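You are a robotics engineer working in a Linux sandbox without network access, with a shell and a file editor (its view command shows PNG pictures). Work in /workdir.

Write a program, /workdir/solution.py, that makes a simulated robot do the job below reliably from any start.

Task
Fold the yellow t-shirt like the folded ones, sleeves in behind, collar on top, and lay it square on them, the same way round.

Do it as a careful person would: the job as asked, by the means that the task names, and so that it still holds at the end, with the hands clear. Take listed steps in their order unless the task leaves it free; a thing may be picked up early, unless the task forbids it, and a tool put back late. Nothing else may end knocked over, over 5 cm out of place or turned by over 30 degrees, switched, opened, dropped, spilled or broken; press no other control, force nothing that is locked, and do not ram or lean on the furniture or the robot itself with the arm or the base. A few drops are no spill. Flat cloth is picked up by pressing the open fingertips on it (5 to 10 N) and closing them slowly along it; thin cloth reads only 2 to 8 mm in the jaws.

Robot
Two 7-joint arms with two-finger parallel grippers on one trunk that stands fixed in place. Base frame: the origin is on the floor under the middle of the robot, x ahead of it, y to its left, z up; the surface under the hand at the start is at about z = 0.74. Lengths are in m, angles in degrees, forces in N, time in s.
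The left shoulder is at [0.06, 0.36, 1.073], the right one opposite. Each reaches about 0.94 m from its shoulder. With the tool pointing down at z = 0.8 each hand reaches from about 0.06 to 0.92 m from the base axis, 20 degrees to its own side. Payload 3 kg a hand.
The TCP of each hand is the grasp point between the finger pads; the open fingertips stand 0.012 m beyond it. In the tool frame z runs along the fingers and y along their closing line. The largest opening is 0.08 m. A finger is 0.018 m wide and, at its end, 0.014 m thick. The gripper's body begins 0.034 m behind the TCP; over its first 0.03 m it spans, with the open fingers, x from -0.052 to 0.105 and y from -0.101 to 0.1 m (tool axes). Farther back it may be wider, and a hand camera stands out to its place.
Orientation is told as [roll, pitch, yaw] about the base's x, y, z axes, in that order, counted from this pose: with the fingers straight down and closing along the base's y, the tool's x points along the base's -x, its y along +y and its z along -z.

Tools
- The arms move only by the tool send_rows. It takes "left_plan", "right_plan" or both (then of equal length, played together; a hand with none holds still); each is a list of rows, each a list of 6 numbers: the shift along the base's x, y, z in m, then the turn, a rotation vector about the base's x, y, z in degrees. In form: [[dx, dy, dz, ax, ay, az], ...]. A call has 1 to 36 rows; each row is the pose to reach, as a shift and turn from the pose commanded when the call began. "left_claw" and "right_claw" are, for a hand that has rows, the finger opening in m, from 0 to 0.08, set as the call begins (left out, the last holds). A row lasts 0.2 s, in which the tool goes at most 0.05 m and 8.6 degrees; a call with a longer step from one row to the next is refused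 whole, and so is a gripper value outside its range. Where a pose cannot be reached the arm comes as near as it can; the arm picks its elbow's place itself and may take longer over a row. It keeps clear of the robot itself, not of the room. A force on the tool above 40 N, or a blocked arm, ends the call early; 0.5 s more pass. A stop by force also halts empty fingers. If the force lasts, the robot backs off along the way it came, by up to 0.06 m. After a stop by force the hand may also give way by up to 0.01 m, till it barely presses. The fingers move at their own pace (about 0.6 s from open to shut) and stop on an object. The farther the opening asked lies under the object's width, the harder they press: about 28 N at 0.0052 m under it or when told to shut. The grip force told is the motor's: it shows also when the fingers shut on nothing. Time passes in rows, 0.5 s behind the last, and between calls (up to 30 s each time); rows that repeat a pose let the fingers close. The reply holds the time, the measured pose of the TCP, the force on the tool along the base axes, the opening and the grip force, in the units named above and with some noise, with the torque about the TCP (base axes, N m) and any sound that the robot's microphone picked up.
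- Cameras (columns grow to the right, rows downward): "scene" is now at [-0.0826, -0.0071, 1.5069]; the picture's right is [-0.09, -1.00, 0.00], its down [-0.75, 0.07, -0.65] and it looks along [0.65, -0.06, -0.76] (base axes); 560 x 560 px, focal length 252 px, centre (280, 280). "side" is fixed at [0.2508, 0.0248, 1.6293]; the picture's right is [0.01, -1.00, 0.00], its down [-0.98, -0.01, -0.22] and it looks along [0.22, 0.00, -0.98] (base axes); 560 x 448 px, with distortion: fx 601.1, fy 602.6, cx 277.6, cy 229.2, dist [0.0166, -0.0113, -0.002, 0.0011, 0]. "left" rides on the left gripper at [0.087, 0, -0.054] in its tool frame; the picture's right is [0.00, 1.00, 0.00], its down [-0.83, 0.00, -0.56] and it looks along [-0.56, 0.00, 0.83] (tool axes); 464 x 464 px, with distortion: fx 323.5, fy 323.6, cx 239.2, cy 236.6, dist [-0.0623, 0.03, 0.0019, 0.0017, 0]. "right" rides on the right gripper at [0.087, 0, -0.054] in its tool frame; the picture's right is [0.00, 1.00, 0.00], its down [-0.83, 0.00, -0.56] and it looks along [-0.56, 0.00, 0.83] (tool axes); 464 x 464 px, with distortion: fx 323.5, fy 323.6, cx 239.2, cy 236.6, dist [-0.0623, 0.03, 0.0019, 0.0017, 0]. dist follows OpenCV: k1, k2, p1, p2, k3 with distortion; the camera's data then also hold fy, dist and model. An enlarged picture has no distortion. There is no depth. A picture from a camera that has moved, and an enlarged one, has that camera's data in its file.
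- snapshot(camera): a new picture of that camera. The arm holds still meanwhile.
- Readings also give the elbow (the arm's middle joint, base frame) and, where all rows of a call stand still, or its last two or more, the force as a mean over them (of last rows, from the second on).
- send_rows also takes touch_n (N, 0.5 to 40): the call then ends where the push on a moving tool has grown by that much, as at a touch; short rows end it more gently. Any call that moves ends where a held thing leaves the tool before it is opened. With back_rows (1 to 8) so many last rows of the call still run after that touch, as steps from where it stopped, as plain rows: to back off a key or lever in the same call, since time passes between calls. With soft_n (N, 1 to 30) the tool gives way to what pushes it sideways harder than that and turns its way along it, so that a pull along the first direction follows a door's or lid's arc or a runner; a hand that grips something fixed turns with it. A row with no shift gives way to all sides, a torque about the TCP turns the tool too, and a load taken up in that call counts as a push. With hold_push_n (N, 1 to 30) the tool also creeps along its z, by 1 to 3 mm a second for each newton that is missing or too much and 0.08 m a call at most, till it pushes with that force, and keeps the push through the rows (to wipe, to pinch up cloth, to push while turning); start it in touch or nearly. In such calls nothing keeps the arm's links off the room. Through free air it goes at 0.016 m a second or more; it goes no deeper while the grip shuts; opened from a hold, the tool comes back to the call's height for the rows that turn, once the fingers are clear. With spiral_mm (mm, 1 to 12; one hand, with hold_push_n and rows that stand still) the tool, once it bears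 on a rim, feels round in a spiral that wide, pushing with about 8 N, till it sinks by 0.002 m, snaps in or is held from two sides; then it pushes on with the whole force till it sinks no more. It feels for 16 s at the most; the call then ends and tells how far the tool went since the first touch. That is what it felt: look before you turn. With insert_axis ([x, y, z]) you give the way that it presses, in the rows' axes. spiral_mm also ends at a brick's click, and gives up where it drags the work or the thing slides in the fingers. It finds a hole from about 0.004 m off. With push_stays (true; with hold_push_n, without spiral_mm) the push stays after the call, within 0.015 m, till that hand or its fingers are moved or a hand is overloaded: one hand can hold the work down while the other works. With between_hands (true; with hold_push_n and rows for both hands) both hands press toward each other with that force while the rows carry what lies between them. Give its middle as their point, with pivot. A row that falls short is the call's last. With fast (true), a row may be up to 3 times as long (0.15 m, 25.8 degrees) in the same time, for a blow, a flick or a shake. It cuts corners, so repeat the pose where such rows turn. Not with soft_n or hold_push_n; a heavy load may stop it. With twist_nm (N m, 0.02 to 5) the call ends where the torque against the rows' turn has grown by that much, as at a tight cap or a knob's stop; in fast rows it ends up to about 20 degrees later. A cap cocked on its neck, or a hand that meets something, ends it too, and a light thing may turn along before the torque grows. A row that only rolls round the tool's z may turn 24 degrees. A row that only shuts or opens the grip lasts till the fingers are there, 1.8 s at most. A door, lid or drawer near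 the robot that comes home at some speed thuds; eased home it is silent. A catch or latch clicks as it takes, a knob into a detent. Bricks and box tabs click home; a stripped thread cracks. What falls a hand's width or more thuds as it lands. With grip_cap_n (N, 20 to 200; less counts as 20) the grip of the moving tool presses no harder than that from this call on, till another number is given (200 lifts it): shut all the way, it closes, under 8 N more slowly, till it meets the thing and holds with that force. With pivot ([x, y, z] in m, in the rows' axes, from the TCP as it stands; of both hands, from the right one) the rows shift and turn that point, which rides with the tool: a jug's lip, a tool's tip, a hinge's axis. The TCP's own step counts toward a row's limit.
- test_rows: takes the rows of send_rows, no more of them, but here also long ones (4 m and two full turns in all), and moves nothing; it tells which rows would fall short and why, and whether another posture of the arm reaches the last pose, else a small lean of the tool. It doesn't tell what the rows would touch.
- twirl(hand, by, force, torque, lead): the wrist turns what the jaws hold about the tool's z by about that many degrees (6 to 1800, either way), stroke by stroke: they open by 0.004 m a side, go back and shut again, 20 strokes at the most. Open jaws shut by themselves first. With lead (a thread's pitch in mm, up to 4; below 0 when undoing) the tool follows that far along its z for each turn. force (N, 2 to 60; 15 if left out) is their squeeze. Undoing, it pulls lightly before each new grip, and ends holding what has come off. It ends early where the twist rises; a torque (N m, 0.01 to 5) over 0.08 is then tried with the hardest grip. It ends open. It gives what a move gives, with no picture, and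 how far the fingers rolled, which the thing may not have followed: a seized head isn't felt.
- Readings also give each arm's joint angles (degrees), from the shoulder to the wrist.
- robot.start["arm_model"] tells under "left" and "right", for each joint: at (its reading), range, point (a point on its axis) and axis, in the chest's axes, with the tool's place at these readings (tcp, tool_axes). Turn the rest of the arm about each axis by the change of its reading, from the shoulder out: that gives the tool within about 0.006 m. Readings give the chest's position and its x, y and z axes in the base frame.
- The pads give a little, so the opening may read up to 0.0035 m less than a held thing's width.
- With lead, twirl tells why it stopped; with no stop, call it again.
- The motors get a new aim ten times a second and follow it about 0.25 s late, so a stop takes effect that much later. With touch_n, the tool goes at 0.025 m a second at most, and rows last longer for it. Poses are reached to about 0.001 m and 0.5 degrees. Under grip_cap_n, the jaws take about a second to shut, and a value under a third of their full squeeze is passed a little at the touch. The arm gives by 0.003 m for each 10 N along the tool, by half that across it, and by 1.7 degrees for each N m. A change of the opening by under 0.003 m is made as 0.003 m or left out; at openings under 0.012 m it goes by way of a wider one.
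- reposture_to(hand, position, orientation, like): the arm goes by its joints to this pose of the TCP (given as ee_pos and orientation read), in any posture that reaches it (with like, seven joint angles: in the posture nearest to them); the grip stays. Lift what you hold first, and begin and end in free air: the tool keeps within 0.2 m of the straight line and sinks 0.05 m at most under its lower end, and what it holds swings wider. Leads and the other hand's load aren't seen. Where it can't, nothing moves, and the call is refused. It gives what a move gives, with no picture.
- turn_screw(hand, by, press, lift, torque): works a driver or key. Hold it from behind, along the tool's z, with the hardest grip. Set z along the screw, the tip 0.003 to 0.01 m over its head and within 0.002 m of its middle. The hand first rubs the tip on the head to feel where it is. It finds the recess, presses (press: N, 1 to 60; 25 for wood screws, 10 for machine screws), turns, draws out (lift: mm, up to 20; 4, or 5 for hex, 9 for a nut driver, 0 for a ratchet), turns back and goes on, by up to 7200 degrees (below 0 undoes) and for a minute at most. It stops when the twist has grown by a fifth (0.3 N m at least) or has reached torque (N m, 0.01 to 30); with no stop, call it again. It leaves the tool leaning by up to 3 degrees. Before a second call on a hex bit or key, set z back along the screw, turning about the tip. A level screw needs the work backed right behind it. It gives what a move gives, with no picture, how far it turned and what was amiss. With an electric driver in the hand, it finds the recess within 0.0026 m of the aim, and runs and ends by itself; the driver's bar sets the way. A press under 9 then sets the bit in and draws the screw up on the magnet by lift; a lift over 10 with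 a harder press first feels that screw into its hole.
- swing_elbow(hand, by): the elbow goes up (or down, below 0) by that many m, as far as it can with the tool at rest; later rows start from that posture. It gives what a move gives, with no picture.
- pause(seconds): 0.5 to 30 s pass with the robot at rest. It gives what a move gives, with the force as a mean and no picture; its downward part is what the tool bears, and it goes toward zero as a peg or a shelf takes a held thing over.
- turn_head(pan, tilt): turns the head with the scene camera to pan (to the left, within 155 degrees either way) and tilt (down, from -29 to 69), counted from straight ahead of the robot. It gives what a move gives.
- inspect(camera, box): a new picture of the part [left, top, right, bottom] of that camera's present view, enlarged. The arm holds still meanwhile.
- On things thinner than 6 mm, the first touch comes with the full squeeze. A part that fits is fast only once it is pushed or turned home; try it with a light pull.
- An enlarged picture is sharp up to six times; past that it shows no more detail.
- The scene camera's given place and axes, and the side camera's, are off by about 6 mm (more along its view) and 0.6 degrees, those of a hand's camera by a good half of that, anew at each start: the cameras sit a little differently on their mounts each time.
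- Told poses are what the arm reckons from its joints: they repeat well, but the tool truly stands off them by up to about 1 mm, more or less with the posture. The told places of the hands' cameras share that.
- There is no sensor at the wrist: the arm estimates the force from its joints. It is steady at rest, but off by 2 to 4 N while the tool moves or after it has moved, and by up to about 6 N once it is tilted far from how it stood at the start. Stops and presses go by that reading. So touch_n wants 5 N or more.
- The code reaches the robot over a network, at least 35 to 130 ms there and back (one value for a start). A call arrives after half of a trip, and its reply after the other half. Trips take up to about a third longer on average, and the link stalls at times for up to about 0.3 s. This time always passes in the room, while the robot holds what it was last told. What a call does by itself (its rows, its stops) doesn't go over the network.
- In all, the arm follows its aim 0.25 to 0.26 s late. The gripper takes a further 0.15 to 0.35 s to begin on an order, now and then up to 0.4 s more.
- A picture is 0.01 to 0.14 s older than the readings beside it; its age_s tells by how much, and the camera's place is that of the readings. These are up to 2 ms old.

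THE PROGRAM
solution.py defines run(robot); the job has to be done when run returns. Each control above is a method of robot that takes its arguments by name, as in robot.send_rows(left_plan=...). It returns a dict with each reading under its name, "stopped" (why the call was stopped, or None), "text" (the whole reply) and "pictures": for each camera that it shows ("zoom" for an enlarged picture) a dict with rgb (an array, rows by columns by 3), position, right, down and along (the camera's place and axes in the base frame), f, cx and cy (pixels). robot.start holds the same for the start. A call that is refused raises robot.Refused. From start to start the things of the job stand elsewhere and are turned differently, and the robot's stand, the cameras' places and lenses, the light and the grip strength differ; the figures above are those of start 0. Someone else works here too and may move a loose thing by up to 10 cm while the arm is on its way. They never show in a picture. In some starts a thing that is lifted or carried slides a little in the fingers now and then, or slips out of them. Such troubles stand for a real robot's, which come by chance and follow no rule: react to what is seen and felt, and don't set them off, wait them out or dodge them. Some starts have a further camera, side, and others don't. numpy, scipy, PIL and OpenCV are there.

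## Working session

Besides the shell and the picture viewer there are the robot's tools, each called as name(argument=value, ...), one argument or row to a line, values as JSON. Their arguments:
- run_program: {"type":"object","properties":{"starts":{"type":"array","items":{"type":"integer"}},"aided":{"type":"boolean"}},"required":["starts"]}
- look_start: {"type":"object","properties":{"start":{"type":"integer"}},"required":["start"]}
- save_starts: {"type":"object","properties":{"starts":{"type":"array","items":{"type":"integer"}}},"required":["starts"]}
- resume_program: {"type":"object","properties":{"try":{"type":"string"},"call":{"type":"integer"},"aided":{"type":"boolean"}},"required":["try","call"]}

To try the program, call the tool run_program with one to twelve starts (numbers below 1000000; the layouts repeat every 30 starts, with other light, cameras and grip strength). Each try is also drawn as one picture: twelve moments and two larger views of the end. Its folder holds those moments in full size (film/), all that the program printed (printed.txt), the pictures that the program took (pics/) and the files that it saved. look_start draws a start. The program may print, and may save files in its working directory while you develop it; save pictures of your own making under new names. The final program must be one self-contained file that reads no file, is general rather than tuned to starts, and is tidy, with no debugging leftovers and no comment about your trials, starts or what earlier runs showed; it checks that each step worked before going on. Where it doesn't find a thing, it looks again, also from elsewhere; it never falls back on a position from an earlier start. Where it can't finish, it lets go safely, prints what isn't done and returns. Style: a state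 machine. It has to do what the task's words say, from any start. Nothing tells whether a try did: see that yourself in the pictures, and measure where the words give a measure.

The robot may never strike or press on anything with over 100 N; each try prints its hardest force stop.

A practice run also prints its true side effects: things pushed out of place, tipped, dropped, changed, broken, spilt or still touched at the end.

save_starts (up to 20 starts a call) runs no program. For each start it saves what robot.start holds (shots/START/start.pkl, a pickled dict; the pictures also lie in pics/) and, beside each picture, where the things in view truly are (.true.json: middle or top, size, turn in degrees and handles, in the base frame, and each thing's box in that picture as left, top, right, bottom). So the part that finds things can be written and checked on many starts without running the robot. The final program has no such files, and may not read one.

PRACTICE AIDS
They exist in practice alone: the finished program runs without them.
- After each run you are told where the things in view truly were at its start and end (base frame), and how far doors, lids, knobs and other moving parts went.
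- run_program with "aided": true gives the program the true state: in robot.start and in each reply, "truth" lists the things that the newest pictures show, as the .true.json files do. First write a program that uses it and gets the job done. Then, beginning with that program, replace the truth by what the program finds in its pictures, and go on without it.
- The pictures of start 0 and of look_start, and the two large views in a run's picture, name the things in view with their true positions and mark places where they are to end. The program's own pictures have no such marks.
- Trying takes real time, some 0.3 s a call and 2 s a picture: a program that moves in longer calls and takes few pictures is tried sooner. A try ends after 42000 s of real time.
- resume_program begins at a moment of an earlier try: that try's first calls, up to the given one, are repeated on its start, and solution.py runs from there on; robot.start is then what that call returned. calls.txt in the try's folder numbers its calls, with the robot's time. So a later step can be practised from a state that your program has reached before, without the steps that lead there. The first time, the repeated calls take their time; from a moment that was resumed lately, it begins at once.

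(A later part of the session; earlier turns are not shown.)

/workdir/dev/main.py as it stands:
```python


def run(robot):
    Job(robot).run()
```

```bash
cd /workdir; ls dev; cat mk.sh; wc -l dev/*.py solution.py; cat dev/job.py
```

```text
_r.py
act.py
core.py
e1.py
e10.py
e2.py
e3.py
e4.py
e5.py
e6.py
e7.py
e8.py
e9.py
fold.py
harness.py
job.py
lib.py
main.py
mock.py
mont.py
old
pick.py
pile.py
r1.py
r2.py
rv.sh
shots.py
sides.py
sum.sh
t1.py
t2.py
t3.py
t4.py
t5.py
t6.py
tops.py
util.py
#!/bin/bash
if [ "$1" = final ]; then cat dev/core.py dev/pile.py dev/job.py dev/main.py > solution.py
else cat dev/core.py dev/pile.py dev/job.py dev/harness.py dev/$1.py > solution.py; fi
python3 -m pyflakes solution.py 2>/dev/null || python3 -c "import ast;ast.parse(open('solution.py').read())"
    18 dev/_r.py
   118 dev/act.py
   450 dev/core.py
    16 dev/e1.py
     7 dev/e10.py
    26 dev/e2.py
    12 dev/e3.py
    23 dev/e4.py
    23 dev/e5.py
    29 dev/e6.py
    31 dev/e7.py
     7 dev/e8.py
    14 dev/e9.py
    24 dev/fold.py
    80 dev/harness.py
   498 dev/job.py
    79 dev/lib.py
     4 dev/main.py
    62 dev/mock.py
    11 dev/mont.py
    13 dev/pick.py
    94 dev/pile.py
    32 dev/r1.py
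    18 dev/r2.py
    16 dev/shots.py
     9 dev/sides.py
     9 dev/t1.py
    24 dev/t2.py
     8 dev/t3.py
     8 dev/t4.py
    12 dev/t5.py
    12 dev/t6.py
    17 dev/tops.py
    18 dev/util.py
  1129 solution.py
  2951 total


# ---------------------------------------------------------------- handling cloth

class Pinch:
    """A pinch across the cloth's edge, at a point where the edge faces a compass direction.

    The outer fingertip covers the edge by a little, or stands a little off it; the inner
    one comes down on the anchor, the point of the cloth that then stays with the hand.
    """

    def __init__(self, at, outward, yaw, opening, cover):
        self.at, self.outward, self.yaw = np.array(at, float), outward, yaw
        self.opening, self.cover = opening, cover

    def anchor(self):
        return self.at - heading(self.outward) * (self.cover + self.opening)

    def pose(self, z, aside=0.0):
        middle = self.at - heading(self.outward) * (self.cover + self.opening / 2)
        return pose(middle - aside * heading(self.yaw), z, self.yaw)

    def arc(self, hinge, slack, landing, spread=0.0, tilt=0.0):
        """Poses that turn the pinched cloth over a hinge, whose u points to the pinch."""
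        reach, along = hinge.local(self.anchor())
        reach = max(reach, 0.01)
        lead = hinge.local(self.pose(0)[0][:2]) - [slack + reach, along]
        twist = wrap(self.outward - hinge.angle)
        poses = []
        for part in np.arange(1, 15) / 14:
            cos, sin = np.cos(np.pi * part), np.sin(np.pi * part)
            xy = hinge.world([slack + reach * cos, along] + lead * max(0.0, 1 - 2 * part))
            place, turn = pose(xy, TABLE + TIP + 0.002 + 0.7 * reach * sin + landing * part,
                               self.yaw - twist * (1 - cos), spread * min(1.0, 2 * part), self.yaw)
            poses.append((place, pose(xy, 0, 0, tilt * part ** 2, hinge.angle)[1] * turn))
        return poses


class Hands:
    """Pinching, turning over, laying and flattening cloth."""

    def __init__(self, rig):
        self.rig = rig

    def aim(self, pinches, outline, z, folded=False):
        """Hover over the pinches and correct each by its hand's camera; tells the mean correction."""
        hover, aside = (0.085, 0.02) if folded else (0.065, 0.0)
        self.rig.go({hand: pinch.pose(z + TIP + hover, aside) for hand, pinch in pinches.items()},
                    claws={hand: pinch.opening for hand, pinch in pinches.items()})
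        shifts = []
        for hand, pinch in pinches.items():
            picture = self.rig.hand_picture(hand, calibrate=True)
            shift, agreement = shift_between(outline, picture, pinch.at, z, folded)
            shifts.append(shift)
            if agreement < 0.92 or np.abs(shift).max() > 0.04 or np.linalg.norm(shift - shifts[0]) > 0.03:
                raise Trouble("the shirt does not lie where it was seen")
            pinch.at += shift
        return np.mean(shifts, 0)

    def press(self, hands, force):
        """Lower the fingertips until they bear on something with this force."""
        for _ in range(3):
            heights = {hand: self.rig.place(hand)[2] for hand in hands}
            self.rig.stay(hands, 7, hold_push_n=force)
            if all(heights[hand] - self.rig.place(hand)[2] < 0.022 for hand in hands):
                return

    def pinch(self, pinches, z, least=0.0009):
        """Press the open fingertips on the cloth and shut them; a hand that misses tries farther in."""
        rig, waiting = self.rig, dict(pinches)
        for _ in range(3):
            rig.follow({hand: [pinch.pose(z + TIP + 0.03), pinch.pose(z + TIP + 0.003)]
                        for hand, pinch in waiting.items()})
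            self.press(waiting, PRESS)
            rig.stay(waiting, 2, claw=0, hold_push_n=PRESS)
            if min(rig.grip(hand) for hand in waiting) < 20:
                rig.stay(waiting, 3)
            waiting = {hand: pinch for hand, pinch in waiting.items() if not least < rig.gap(hand) < 0.02}
            if not waiting:
                return
            rig.stay(waiting, 1, claw=max(pinch.opening for pinch in waiting.values()))
            rig.go({hand: rig.raised(hand, 0.03) for hand in waiting})
            for pinch in waiting.values():
                pinch.cover += 0.005
        raise Trouble("the cloth could not be pinched")

    def turn_over(self, pinches, hinge, arcs, opening=0.02, sweep=0.05, sink=0.0):
        """Carry the pinches along their arcs, let go and stroke the cloth's ends flat.

        Where the cloth slips out of one hand, the other still takes its part over.
        """
        rig = self.rig
        arrived = rig.follow(arcs, within=0.025)
        holding = [hand for hand in arcs if rig.holds(hand)]
        if not arrived and 0 < len(holding) < len(arcs):
            passed = np.argmin([np.linalg.norm(place - rig.place(holding[0])) for place, _ in arcs[holding[0]]])
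            arrived = rig.follow({hand: arc[passed:] for hand, arc in arcs.items()}, within=0.025)
        if not arrived:
            raise Trouble("the cloth was not carried over")
        self.release({hand: (arcs[hand][-1], 2 * hinge.angle + 180 - pinch.outward)
                      for hand, pinch in pinches.items()}, opening, sweep, sink)
        self.withdraw()

    def release(self, ends, opening, sweep, sink=0.0):
        """Open the fingers a little and stroke each pinched edge flat, from a pose toward a compass direction."""
        self.rig.stay(ends, 1, claw=opening)
        self.rig.follow({hand: [(place + [*heading(way) * far, up - sink], turn) for far, up in
                                ((sweep / 4, 0), (sweep, 0), (sweep + 0.012, 0.025), (sweep + 0.012, 0.06))]
                         for hand, ((place, turn), way) in ends.items()}, stride=0.02)

    def pull(self, pinches, distance):
        """Slide the cloth over the table by its pinched edge."""
        paths = {hand: [pose(pinch.pose(0)[0][:2] + heading(pinch.outward) * distance * part,
                             TABLE + TIP + 0.014, pinch.yaw) for part in (0.2, 1)] for hand, pinch in pinches.items()}
        if not self.rig.follow(paths, stride=0.02, within=0.025):
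            raise Trouble("the shirt was not pulled nearer")
        self.release({hand: (paths[hand][-1], pinch.outward) for hand, pinch in pinches.items()}, 0.02, 0.035)
        self.withdraw()

    def carry(self, frame, length):
        """Take the hanging shirt to just beyond the collar end of its place; tells whether it got there."""
        rig = self.rig
        start, over = rig.place("right"), frame.world((length / 2 + DRAG, 0))
        first, last = rig.now["right_orientation"][2], wrap(frame.angle - 90)
        path = [pose(start[:2] + (over - start[:2]) * part, start[2], first + (last - first) * part)
                for part in (0.25, 0.5, 0.75, 1, 1)]
        return rig.follow({"right": path}, stride=0.03) and rig.holds("right")

    def lay(self, frame, length, z):
        """Draw the hanging shirt back over its place, so that it lies down from the collar on, and let go."""
        rig, yaw = self.rig, frame.angle - 90
        start, end = rig.place("right"), frame.world((CARRY_BITE + LAY_SHIFT - length / 2, 0))
        top, low = z + TIP + length - CARRY_BITE + 0.025, z + TIP + 0.03
        path = [pose(start[:2] + (end - start[:2]) * part, top + (low - top) * min(1.0, 1.1 * part), yaw)
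                for part in (0, 0.9, 1)]
        if not rig.follow({"right": path}, stride=0.02):
            raise Trouble("the folded shirt was not laid down")
        self.release({"right": (path[-1], frame.angle + 180)}, 0.024, LAY_SWEEP)

    def spread(self, packet, z):
        """Smooth lengthwise creases out of a folded shirt by opening the fingers on it."""
        rig, yaw, path = self.rig, packet.frame.angle, []
        for u in SPREAD_ROWS:
            xy = packet.frame.world((u * packet.length, 0))
            rig.follow({"right": path + [pose(xy, z + TIP + 0.08, yaw), pose(xy, z + TIP + 0.04, yaw)]},
                       claws={"right": SPREAD_FROM} if not path else None)
            self.press(["right"], SPREAD)
            rig.stay(["right"], 2, claw=0.08)
            rig.follow({"right": [pose(xy, z + TIP + 0.08, yaw)]})
            rig.stay(["right"], 1, claw=SPREAD_FROM)

    def pat(self, packet, z):
        """Flatten a folded shirt with the open fingertips, row by row from its fold to its collar."""
        rig, yaw = self.rig, packet.frame.angle
        above, onto = z + TIP + 0.075, z + TIP + 0.042
        path = []
        for row, u in enumerate(PAT_ROWS):
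            for side in (1, -1) if row % 2 else (-1, 1):
                xy = packet.frame.world((u * packet.length, side * (packet.width / 2 - 0.023 - PAT_OPENING / 2)))
                rig.follow({"right": path + [pose(xy, above, yaw), pose(xy, onto, yaw)]}, claws={"right": PAT_OPENING})
                self.press(["right"], PAT)
                path = [pose(xy, above, yaw)]
        rig.follow({"right": path})

    def let_go(self, z):
        """Put down what the hands hold, on a surface at about this height, and take them clear."""
        rig = self.rig
        holding = [hand for hand in HANDS if rig.holds(hand)]
        if holding:
            rig.follow({hand: [rig.raised(hand, min(0.0, z + TIP + 0.04 - rig.place(hand)[2]))] for hand in holding},
                       stride=0.02)
        rig.stay(HANDS, 1, claw=0.03)
        rig.follow({hand: [rig.raised(hand, max(0.0, z + TIP + 0.09 - rig.place(hand)[2]))] for hand in HANDS})
        self.withdraw()

    def withdraw(self):
        """Each hand to its own side, low under the other arm, and then to its parking place."""
        rig, paths = self.rig, {}
        for hand in HANDS:
            place = rig.place(hand)
            if SIDE[hand] * place[1] < 0.18:
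                aside = pose((place[0], SIDE[hand] * 0.2), max(place[2], 0.85 if place[0] < 0.45 else 0.9))
                paths[hand] = [(place + 0.7 * (aside[0] - place), rig.turn(hand)), aside]
        if paths:
            rig.follow(paths)
        rig.park()


DRAG, LAY_SHIFT, PAT_ROWS, PAT_OPENING, LAY_SWEEP, SIDEWAYS = 0.06, -0.028, (-0.43, -0.19, 0.05, 0.3), 0.08, 0.0, 0.0
RELAY = 2
SPREAD, SPREAD_FROM, SPREAD_ROWS = 5, 0.04, (0.0, 0.25)


# ---------------------------------------------------------------- the job

class Job:
    """The state machine: each state does one step and returns the next state, or None at the end.

    After any trouble the hands let go, and the job goes on from its checkpoint: the state that
    looks afresh at how far the work has come.
    """

    def __init__(self, robot):
        self.rig = Rig(robot)
        self.hands = Hands(self.rig)
        self.checkpoint, self.visits, self.undone = self.find_pile, Counter(), "the shirt is not folded"
        self.pile = self.pile_z = self.pile_view = None
        self.shirt = self.outline = self.hinge = self.packet = self.collar = None
        self.folds, self.too_far = {}, 0.0

    def run(self):
        state, reason = self.checkpoint, "a step had no effect"
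        while state is not None:
            self.visits[state.__name__] += 1
            if self.visits[state.__name__] > MOST_VISITS:
                self.undone += f" ({reason})"
                break
            try:
                state = state()
            except (Trouble, self.rig.robot.Refused, ValueError, ArithmeticError, cv2.error) as trouble:
                reason, state = str(trouble), self.recover
        self.hands.let_go(self.surface(self.rig.place("right")[:2]))
        print(f"Not done: {self.undone}." if self.undone else "The shirt lies folded on the pile.")

    def recover(self):
        self.hands.let_go(self.surface(self.rig.place("right")[:2]))
        return self.checkpoint

    # -- looking

    def on_pile(self, xy):
        return self.pile is not None and np.linalg.norm(xy - self.pile.frame.origin) < 0.2

    def surface(self, xy):
        return self.pile_z if self.on_pile(xy) else TABLE

    def survey_pile(self):
        """Search the table for the pile with the right hand's camera, and measure it."""
        places = [(0.5, -0.47), (0.5, -0.7), (0.5, -0.25)]
        for place in places if self.pile is None else [self.pile.frame.origin] + places:
            for _ in range(3):
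                picture = self.rig.look_down(place, 1.27, -90)
                if any(self.measure_pile(rough.frame) for rough in pale_shirts(picture, TABLE + 0.03)):
                    return
                cut = [outline for outline, whole in pale_patches(picture, TABLE + 0.03) if not whole]
                if not cut:
                    break
                place = area_and_middle(cut[0])[1]
        raise Trouble("the pile of folded shirts was not found")

    def measure_pile(self, rough):
        """Two views of the pile; its rim's height is where they agree."""
        pictures = [self.rig.look_down(rough.world((u, 0)), 1.15, rough.angle - 90) for u in (-0.08, 0.08)]
        z = TABLE + 0.03
        for _ in range(2):
            seen = [pale_shirts(picture, z) for picture in pictures]
            if not all(seen):
                return False
            views = [min(piles, key=lambda pile: np.linalg.norm(pile.frame.origin - rough.origin)) for piles in seen]
            slopes = [(picture["position"][:2] - view.frame.origin) / (picture["position"][2] - z)
                      for picture, view in zip(pictures, views)]
            apart, closing = views[0].frame.origin - views[1].frame.origin, slopes[1] - slopes[0]
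            z += float(apart @ closing / (closing @ closing))
        turn = wrap(views[1].frame.angle - views[0].frame.angle)
        if abs(turn) > 4 or np.linalg.norm(apart) > 0.008 or not TABLE + 0.01 < z < TABLE + 0.15:
            return False
        self.pile, self.pile_z = views[0], z
        self.pile.frame = Frame((views[0].frame.origin + views[1].frame.origin) / 2, views[0].frame.angle + turn / 2)
        return True

    def outlines(self):
        """The yellow shirt's outline, from one viewpoint after another."""
        rig, z = self.rig, TABLE + CLOTH
        rig.park()
        for pan in (None, 0, -30, 30):
            outline = yellow_outline(rig.head_picture(pan), z)
            if outline is not None:
                closer = yellow_outline(rig.head_zoom(outline), z)
                yield outline if closer is None else closer
        for y in (0.0, -0.3):
            outline = yellow_outline(rig.look_down((0.53, y), 1.4, 0), z)
            rig.park()
            if outline is not None:
                yield outline
        raise Trouble("the yellow shirt was not seen lying as it should")

    def from_above(self, xy, height, yaw, z):
        """The right hand's picture of the yellow shirt from above, and its outline at height z."""
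        picture = self.rig.look_down(xy, TABLE + height, yaw)
        outline = yellow_outline(picture, z)
        if outline is None:
            raise Trouble("the shirt does not lie where it was seen")
        return picture, outline

    def see_packet(self, xy):
        """Measure the folded shirt from above; gives the picture."""
        height, z = (0.41, self.pile_z + 0.022) if self.on_pile(xy) else (0.38, TABLE + 0.012)
        picture, outline = self.from_above(xy, height, (self.collar + 90) % 180 - 180, z)
        self.packet = Folded(hull(outline), self.collar)
        self.collar = self.packet.frame.angle
        if self.packet.fill < 0.8 or not self.packet.shows_front(picture, z):
            raise Trouble("the shirt does not lie folded with its front on top")
        return picture

    # -- folding

    def find_pile(self):
        self.survey_pile()
        return self.find_shirt

    def find_shirt(self):
        self.checkpoint = self.find_shirt
        for self.outline in self.outlines():
            self.shirt = Shirt(self.outline)
            if self.shirt.is_open():
                return self.fold_side

    def out_of_reach(self, pinches):
        """Whether the shirt has to come nearer for these pinches; notes by how much."""
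        self.too_far = max(np.linalg.norm(pinch.pose(0)[0][:2] - SHOULDER[hand]) for hand, pinch in pinches.items()) - REACH
        return self.too_far > 0

    def pull_nearer(self):
        """Both hands draw the shirt toward the robot by its hem."""
        self.outline = next(self.outlines())
        self.shirt.locate(self.outline, self.folds)
        frame = self.shirt.frame
        points = frame.local(self.outline)
        pinches = {hand: Pinch(frame.world((0, side * max(0.07, side * edge(points, 1, side, 0.02, 0.08) - 0.03))),
                               frame.angle + 180, frame.angle - side * 90, SIDE_BITE, -0.002)
                   for hand, side in SIDE.items()}
        self.hands.aim(pinches, self.outline, TABLE + CLOTH)
        self.hands.pinch(pinches, TABLE + 2 * CLOTH)
        self.hands.pull(pinches, 1.2 * self.too_far + 0.015)
        return self.checkpoint

    def side_hinge(self, side, shift=0.0):
        """The line along which a side is folded in, so that the shirt gets as wide as the pile."""
        frame = self.shirt.frame
        return Frame(frame.world((0, side * (self.pile.width / 2 + 0.001))) + shift,
                     frame.angle + side * (90 + bearing([self.shirt.length, 0.01])))

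    def fold_side(self):
        """Both hands turn one side over the back, by the hem's corner and by the cuff."""
        shirt, frame = self.shirt, self.shirt.frame
        side = -1 if 1 in self.folds else 1
        far, near = HANDS[::side]
        seam = shirt.seam[side]
        facing = frame.angle + bearing(side * np.array([-seam[1], seam[0]]))
        pinches = {near: Pinch(frame.world((0.022, shirt.body[side])), frame.angle + side * 90, frame.angle,
                               SIDE_BITE, -0.002),
                   far: Pinch(frame.world(shirt.cuff[side] + 0.026 * seam), facing, facing - side * 90,
                              SIDE_BITE, -0.002)}
        if self.out_of_reach(pinches):
            return self.pull_nearer
        hinge = self.side_hinge(side, self.hands.aim(pinches, self.outline, TABLE + CLOTH))
        self.hands.pinch(pinches, TABLE + CLOTH)
        landing = {near: 0.012, far: 0.017 if self.folds else 0.012}
        self.folds[side], self.checkpoint = side * self.pile.width / 2, self.check_side
        self.hands.turn_over(pinches, hinge, {hand: pinch.arc(hinge, 0.015, landing[hand])
                                              for hand, pinch in pinches.items()})
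        return self.check_side

    def check_side(self):
        side = list(self.folds)[-1]
        earlier = {other: line for other, line in self.folds.items() if other != side}
        self.outline = next(self.outlines())
        fit = self.shirt.locate(self.outline, earlier)
        if fit > 0.92 and fit > self.shirt.locate(self.outline, self.folds):
            self.folds = earlier
            return self.check_side if earlier else self.find_shirt
        fit = self.shirt.locate(self.outline, self.folds)
        self.hinge = self.side_hinge(side)
        if self.hinge.local(self.outline)[:, 0].max() > 0.03 and self.visits["tuck"] < 4:
            return self.tuck
        if fit < 0.75:
            raise Trouble("a side was not folded in")
        return self.fold_half if len(self.folds) == 2 else self.fold_side

    def tuck(self):
        """One hand turns over what still lies beyond the last fold's line."""
        hinge = self.hinge
        at = self.outline[np.argmax(hinge.local(self.outline)[:, 0])]
        hand = "left" if at[1] > 0 else "right"
        yaw = min(wrap(hinge.angle + np.array([90, -90])), key=lambda yaw: abs(yaw + 45 * SIDE[hand]))
        pinches = {hand: Pinch(at, hinge.angle, yaw, SIDE_BITE, 0.002)}
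        hinge = Frame(hinge.origin + self.hands.aim(pinches, self.outline, TABLE + CLOTH), hinge.angle)
        self.hands.pinch(pinches, TABLE + 2 * CLOTH)
        self.hands.turn_over(pinches, hinge, {hand: pinches[hand].arc(hinge, 0.015, 0.022)})
        return self.checkpoint

    def fold_half(self):
        """Both hands turn the collar end over the hem, by the shoulders."""
        frame, length, z = self.shirt.frame, self.shirt.length, TABLE + 2 * CLOTH
        outline = self.from_above(area_and_middle(self.outline)[1], 0.44, frame.angle - 90, z)[1]
        self.rig.park()
        points = frame.local(outline)
        hem, top = (np.mean([edge(points, 1, side, u, u + 0.06) for side in (1, -1)]) for u in (0.03, length - 0.12))
        frame = frame.moved((0, hem), bearing([length - 0.15, top - hem]))
        frame = frame.moved((edge(frame.local(outline), 0, -1, -0.07, 0.07), 0))
        points = frame.local(outline)
        length = points[:, 0].max()
        pinches = {}
        for hand, side in SIDE.items():
            v = edge(points, 1, side, length - 0.08, length - 0.04) - side * 0.009
            pinches[hand] = Pinch(frame.world((edge(points, 0, 1, v - 0.007, v + 0.007), v)), frame.angle,
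                                  frame.angle - side * 90, SHOULDER_BITE, -0.003)
        if np.linalg.norm(pinches["left"].at - pinches["right"].at) < 0.135:
            raise Trouble("the shirt is too narrow for both hands")
        if self.out_of_reach(pinches):
            return self.pull_nearer
        shift = self.hands.aim(pinches, outline, z)
        hinge = self.hinge = Frame(frame.world(((length - 0.012 - OVERHANG) / 2, 0)) + shift, frame.angle)
        self.hands.pinch(pinches, z)
        self.checkpoint, self.collar = self.check_half, wrap(frame.angle + 180)
        self.hands.turn_over(pinches, hinge, {hand: pinch.arc(hinge, 0.014, 0.028, spread=12, tilt=15)
                                              for hand, pinch in pinches.items()}, 0.024, 0.055, 0.008)
        return self.check_half

    def check_half(self):
        self.outline = next(self.outlines())
        if self.shirt.locate(self.outline, self.folds) > 0.88:
            self.checkpoint = self.check_side
            return self.check_side
        if np.ptp(self.hinge.local(self.outline)[:, 0]) > 0.63 * self.shirt.length:
            if self.hinge.local(self.outline)[:, 0].max() > 0.05 and self.visits["tuck"] < MOST_VISITS:
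                return self.tuck
            raise Trouble("the shirt was not folded in half")
        return self.find_packet

    # -- laying on the pile

    def find_packet(self):
        self.checkpoint, self.undone = self.find_packet, "the folded shirt is not on the pile"
        self.see_packet(area_and_middle(hull(next(self.outlines())))[1])
        return self.flatten if self.on_pile(self.packet.frame.origin) else self.confirm_pile

    def confirm_pile(self):
        """Measure the pile anew, and note how the head camera shows it."""
        self.survey_pile()
        self.rig.park()
        self.pile_view = self.rig.head_zoom(self.pile.outline), self.pile.frame
        return self.pick_up

    def pick_up(self):
        """The right hand takes all layers at the middle of the fold and lifts till the shirt hangs."""
        rig, packet = self.rig, self.packet
        z = self.surface(packet.frame.origin) + (0.026 if self.on_pile(packet.frame.origin) else 0.014)
        pinch = Pinch(packet.frame.world((-packet.length / 2, SIDEWAYS)), packet.frame.angle + 180,
                      wrap(packet.frame.angle - 90), CARRY_BITE, -0.004)
        rig.park()
        self.hands.aim({"right": pinch}, packet.outline, z, folded=True)
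        self.hands.pinch({"right": pinch}, z, least=0.003)
        hang = packet.length - CARRY_BITE + 0.014
        start, way = rig.place("right")[:2], heading(packet.frame.angle) * hang
        lift = [pose(start + 0.4 * way, z + 0.7 * hang, pinch.yaw),
                pose(start + 0.6 * way, self.pile_z + TIP + hang + 0.06, pinch.yaw)]
        if not rig.follow({"right": lift}, stride=0.03) or not rig.holds("right"):
            raise Trouble("the folded shirt was not lifted")
        return self.carry

    def carry(self):
        """Over to the pile, and after it if it has been moved meanwhile."""
        rig, packet = self.rig, self.packet
        if not self.hands.carry(self.pile.frame, packet.length):
            self.collar = wrap(rig.now["right_orientation"][2] + 90)
            if rig.holds("right") and self.hands.carry(packet.frame, packet.length):
                self.hands.lay(packet.frame, packet.length, self.surface(packet.frame.origin))
                self.collar = packet.frame.angle
            raise Trouble("the folded shirt was not carried to the pile")
        self.collar = self.pile.frame.angle
        now = track(*self.pile_view, rig.head_zoom(self.pile.outline), self.pile_z)
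        if now and (np.linalg.norm(now.origin - self.pile.frame.origin) > 0.01 or abs(wrap(now.angle - self.collar)) > 5):
            self.pile.frame = now
            return self.carry
        return self.lay_down

    def lay_down(self):
        self.hands.lay(self.pile.frame, self.packet.length, self.pile_z)
        self.see_packet(self.pile.frame.origin)
        return self.flatten

    def flatten(self):
        self.hands.spread(self.packet, self.pile_z)
        self.see_packet(self.packet.frame.origin)
        self.hands.pat(self.packet, self.pile_z)
        return self.check_pile

    def check_pile(self):
        picture = self.see_packet(self.packet.frame.origin)
        packet, pile = self.packet, self.pile
        if np.abs(packet.size() - pile.size()).max() > TOLERANCE or packet.sticks_out() > STICKING_OUT:
            self.undone = "the shirt is not folded as neatly as those on the pile"
        elif packet.off(pile) > TOLERANCE or packet.leaves_bare(picture, self.pile_z):
            self.undone = "the folded shirt does not lie square on the pile"
        else:
            self.undone = None
        return self.pick_up if self.undone and self.visits["check_pile"] < RELAY else None
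```

```bash
cd /workdir; cat dev/harness.py; cat dev/main.py; cat dev/e10.py 2>/dev/null; cat dev/sum.sh; cat dev/shots.py
```

```text
# ======== development harness
import time,traceback
_LOG=open('log.txt','a')
def say(*a): print(*a,file=_LOG,flush=True)
np.set_printoptions(precision=3,suppress=True)
class Spy:
    def __init__(s,r): s.r=r; s.start=r.start; s.Refused=r.Refused; s.t0=time.time(); s.n=0; s.known={}; s.note(r.start)
    def note(s,L):
        for t in L.get('truth') or []:
            for n in ('yellow','white','red'):
                if n in t['name']: s.known[n]=t
    def __getattr__(s,name):
        f=getattr(s.r,name)
        def call(**k):
            s.n+=1
            try: L=f(**k)
            except s.Refused as e: say(f'#{s.n} REFUSED',name,e); raise
            s.note(L)
            if 'left_ee_pos' in L:
                hs=[h for h in HANDS if h+'_plan' in k or k.get('hand')==h]
                x={a:b for a,b in k.items() if not a.endswith('_plan') and a not in('like','position','orientation','hand')}
                first=L['text'].split('clock:')[0].strip().replace('\n',' / ')
                say(f"#{s.n} {name[:4]} t={L['clock']:.1f} w={time.time()-s.t0:.0f}",*[f"{a[:6]}={b if isinstance(b,str) else round(b,3)}" for a,b in x.items()],*[f"| {h[0]} {np.round(L[h+'_ee_pos'],3).tolist()} {np.round(L[h+'_orientation']).astype(int).tolist()} Fz={L[h+'_wrist_force'][2]} gap={L[h+'_finger_gap']*1000:.1f} g={L[h+'_grip_force']:.0f} E={np.round(L[h+'_elbow'],2).tolist()}".replace(', ',',') for h in hs],('!! '+first+str(L['stopped'])) if first or L['stopped'] else '')
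            elif name=='test_rows': say(f'#{s.n} test',L['text'][:200].replace('\n',' / '))
            else: say(f'#{s.n} {name} {k}')
            return L
        return call
    def thing(s,name):
        return s.known.get(name)
STARTS={0:(0.536,-0.012),1:(0.541,0.019),2:(0.563,-0.078),3:(0.562,-0.081),4:(0.538,-0.033),5:(0.508,-0.012),6:(0.515,-0.051),7:(0.546,-0.055),8:(0.536,-0.117),9:(0.549,0.029),10:(0.543,-0.038),11:(0.549,-0.114),12:(0.566,0.069),13:(0.561,-0.004),14:(0.489,-0.097),15:(0.531,-0.028),16:(0.528,-0.042),17:(0.532,-0.066),18:(0.562,0.027),19:(0.568,-0.042),20:(0.492,-0.006),21:(0.563,0.103),22:(0.539,0.004),23:(0.567,-0.033),24:(0.584,0.066),25:(0.57,0.039),26:(0.556,-0.01),27:(0.574,-0.011),28:(0.546,0.044),29:(0.54,-0.05)}
def which(spy):
    c=np.array(spy.thing('yellow')['centre'][:2]); return min(STARTS,key=lambda k:np.linalg.norm(c-STARTS[k]))
def tell(spy,tag,frame):
    t=spy.thing('yellow')
    if t: say('TRUTH',tag,'mid',frame.local(t['centre'][:2]),frame.local(np.array(t['own_corners']+[t['neck']])[:,:2]).round(3).tolist(),'top',t['top_z'],'open',t['lies_open'])
def traced(owner,name,after=None):
    f=getattr(owner,name) if not isinstance(owner,dict) else owner[name]
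    def g(*a,**k):
        r=f(*a,**k)
        if after: after(r,*a,**k)
        return r
    g.__name__=name
    if isinstance(owner,dict): owner[name]=g
    else: setattr(owner,name,g)
def folded(f,ref): return f'd={ref.local(f.frame.origin)} a={wrap(f.frame.angle-ref.angle):.1f} {f.length:.3f}x{f.width:.3f} fill {f.fill:.2f}'
def instrument(spy):
    traced(globals(),'shift_between',lambda r,*a:say('closeup',r[0],round(r[1],3)))
    traced(Hands,'pinch',lambda r,s,p,*a,**k:say('PINCH',[round(s.rig.gap(h)*1000,1) for h in p]))
    traced(Shirt,'locate',lambda r,s,o,f:say('FIT',list(f),round(r,3)))
    def pile(r,j,*a):
        w=spy.thing('white'); p=j.pile
        say('PILE',r,p and folded(p,Frame(w['centre'][:2],w['yaw']+90) if w else Frame()),j.pile_z,p and np.array([p.notch(p.frame.moved(turn=t)) for t in (0,90,180,270)]))
    traced(Job,'measure_pile',pile)
    traced(globals(),'track',lambda r,b,f,*a:say('HEAD',r and (f.local(r.origin),round(wrap(r.angle-f.angle),1))))
    traced(Job,'out_of_reach',lambda r,j,p:say('REACH',round(j.too_far,3)))
    traced(Job,'check_side',lambda r,j:say('BEYOND',j.hinge and round(j.hinge.local(j.outline)[:,0].max(),3)))
    traced(Job,'check_half',lambda r,j:say('HALF',round(j.hinge.local(j.outline)[:,0].max(),3),round(np.ptp(j.hinge.local(j.outline)[:,0])/j.shirt.length,2)))
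    def packet(r,j,xy):
        p=j.packet; on=j.on_pile(p.frame.origin); t=spy.thing('yellow')
        say('LAID' if on else 'PACKET',folded(p,j.pile.frame if on else p.frame),f'out {p.sticks_out():.3f}',f'off {p.off(j.pile):.3f} bare {int(p.leaves_bare(r,j.pile_z))}' if on else '',t and f"top {t['top_z']}"); tell(spy,'on' if on else 'packet',j.pile.frame if on else p.frame)
    traced(Job,'see_packet',packet)
    def guard(name):
        f=getattr(Job,name)
        def g(j):
            say('STATE',name)
            try: return f(j)
            except Trouble as e: say('TROUBLE',name,e); raise
            except Exception: say(traceback.format_exc()); raise
        g.__name__=name; setattr(Job,name,g)
    for n in 'recover pull_nearer find_pile find_shirt fold_side check_side tuck fold_half check_half find_packet confirm_pile pick_up carry lay_down flatten check_pile'.split(): guard(n)
def side_views(j):
    f=j.pile.frame; j.rig.travel('right',pose(f.origin+[0,0.27],0.90,-90,25,-90)); j.rig.hand_picture('right')
def run(robot):
    spy=Spy(robot)
    try:
        instrument(spy); experiment(spy)
    except Exception as e:
        say(traceback.format_exc()); print('EXC',repr(e)[:80])


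def run(robot):
    Job(robot).run()
def experiment(spy):
    k=which(spy); i=[3,5,8,13,14,16,17,21,24,26,27,29].index(k) if k else 0
    B=lambda b,s:dict(CARRY_BITE=b,LAY_SHIFT=s)
    V=[dict(),dict(LAY_SWEEP=0.035,SPREAD_FROM=0.02),dict(B(0.08,-0.031),SPREAD=3),dict(B(0.08,-0.028),LAY_SWEEP=0.035),dict(B(0.062,-0.025),SPREAD=8),dict(DRAG=0.09,LAY_SWEEP=0.035),
       dict(B(0.062,-0.025),SIDEWAYS=0.008,SPREAD_FROM=0.05),dict(DRAG=0.1,SPREAD_FROM=0.02,SPREAD=3),dict(DRAG=0.09,SPREAD=8),dict(B(0.08,-0.031),SPREAD_FROM=0.05),dict(LAY_SWEEP=0.035),dict(SPREAD=3)][i]
    globals().update(V,RELAY=0); say(k,V)
    j=Job(spy); j.run()
#!/bin/bash
# sum.sh RUN : one line a start
for d in $(ls -d runs/$1_start* | sort -t t -k3 -n); do f=$d/log.txt
echo "${d##*start}: $(grep -h '^[0-9]* {' $f | cut -d' ' -f2- | tr -d "' " | sed 's/CARRY_//g;s/LAY_//g;s/PAT_//g') P$(grep -h ^PINCH $f | cut -c7- | tr -d ' \n') $(grep -h ^PACKET $f | sed 's/.*a=[^ ]* //;s/fill //;s/out [^ ]* *//' | tr '\n' ' ') $(grep -h ^LAID $f | cut -c6- | sed 's/fill //;s/^/=> /;s/bare 0//' | tr '\n' ' ') $(grep -c '!!' $f | sed 's/^0$//') $(grep -h -E '^(TROUBLE|Trace)' $f | tr '\n' ';')" | sed 's/0\.\([0-9][0-9][0-9]\)/\1/g;s/  */ /g'; done
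"""shots.py RUN cols size tag[:n],... [starts] : the right-hand picture taken just before the n-th log line with this tag"""
import sys,glob,cv2,re,numpy as np
run,cols,size=sys.argv[1],int(sys.argv[2]),int(sys.argv[3]); tags=[(t.split(':')+['0'])[:2] for t in sys.argv[4].split(',')]
S=sys.argv[5:] or sorted((d.split('start')[1] for d in glob.glob(f'runs/{run}_start*')),key=int); ims=[]
for s in S:
    d=f'runs/{run}_start{s}'; L=open(d+'/log.txt').read().split('\n'); fs=sorted(glob.glob(d+'/pics/*right.png'))
    for tag,n in tags:
        idx=[i for i,l in enumerate(L) if l.startswith(tag)]; im=np.zeros((size*3//4,size,3),'u1')
        if len(idx)>int(n)>=-len(idx):
            k=sum(1 for l in L[:idx[int(n)]] if "snapshot {'camera': 'right'}" in l); snaps=fs[1:]
            if snaps:
                im=cv2.imread(snaps[k-1])[40:280,80:400]; im=cv2.resize(im,(size,size*3//4),interpolation=cv2.INTER_AREA)
                g=min(2.0,max(1,190/np.percentile(im[...,2],97))); im=np.clip(im*g,0,255).astype('u1')
        cv2.putText(im,f's{s} {tag[:4]}{n}',(3,15),0,0.5,(255,255,0),1); ims.append(im)
while len(ims)%cols: ims.append(ims[0]*0)
cv2.imwrite('pics/m.png',np.vstack([np.hstack(ims[i:i+cols]) for i in range(0,len(ims),cols)]))
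```

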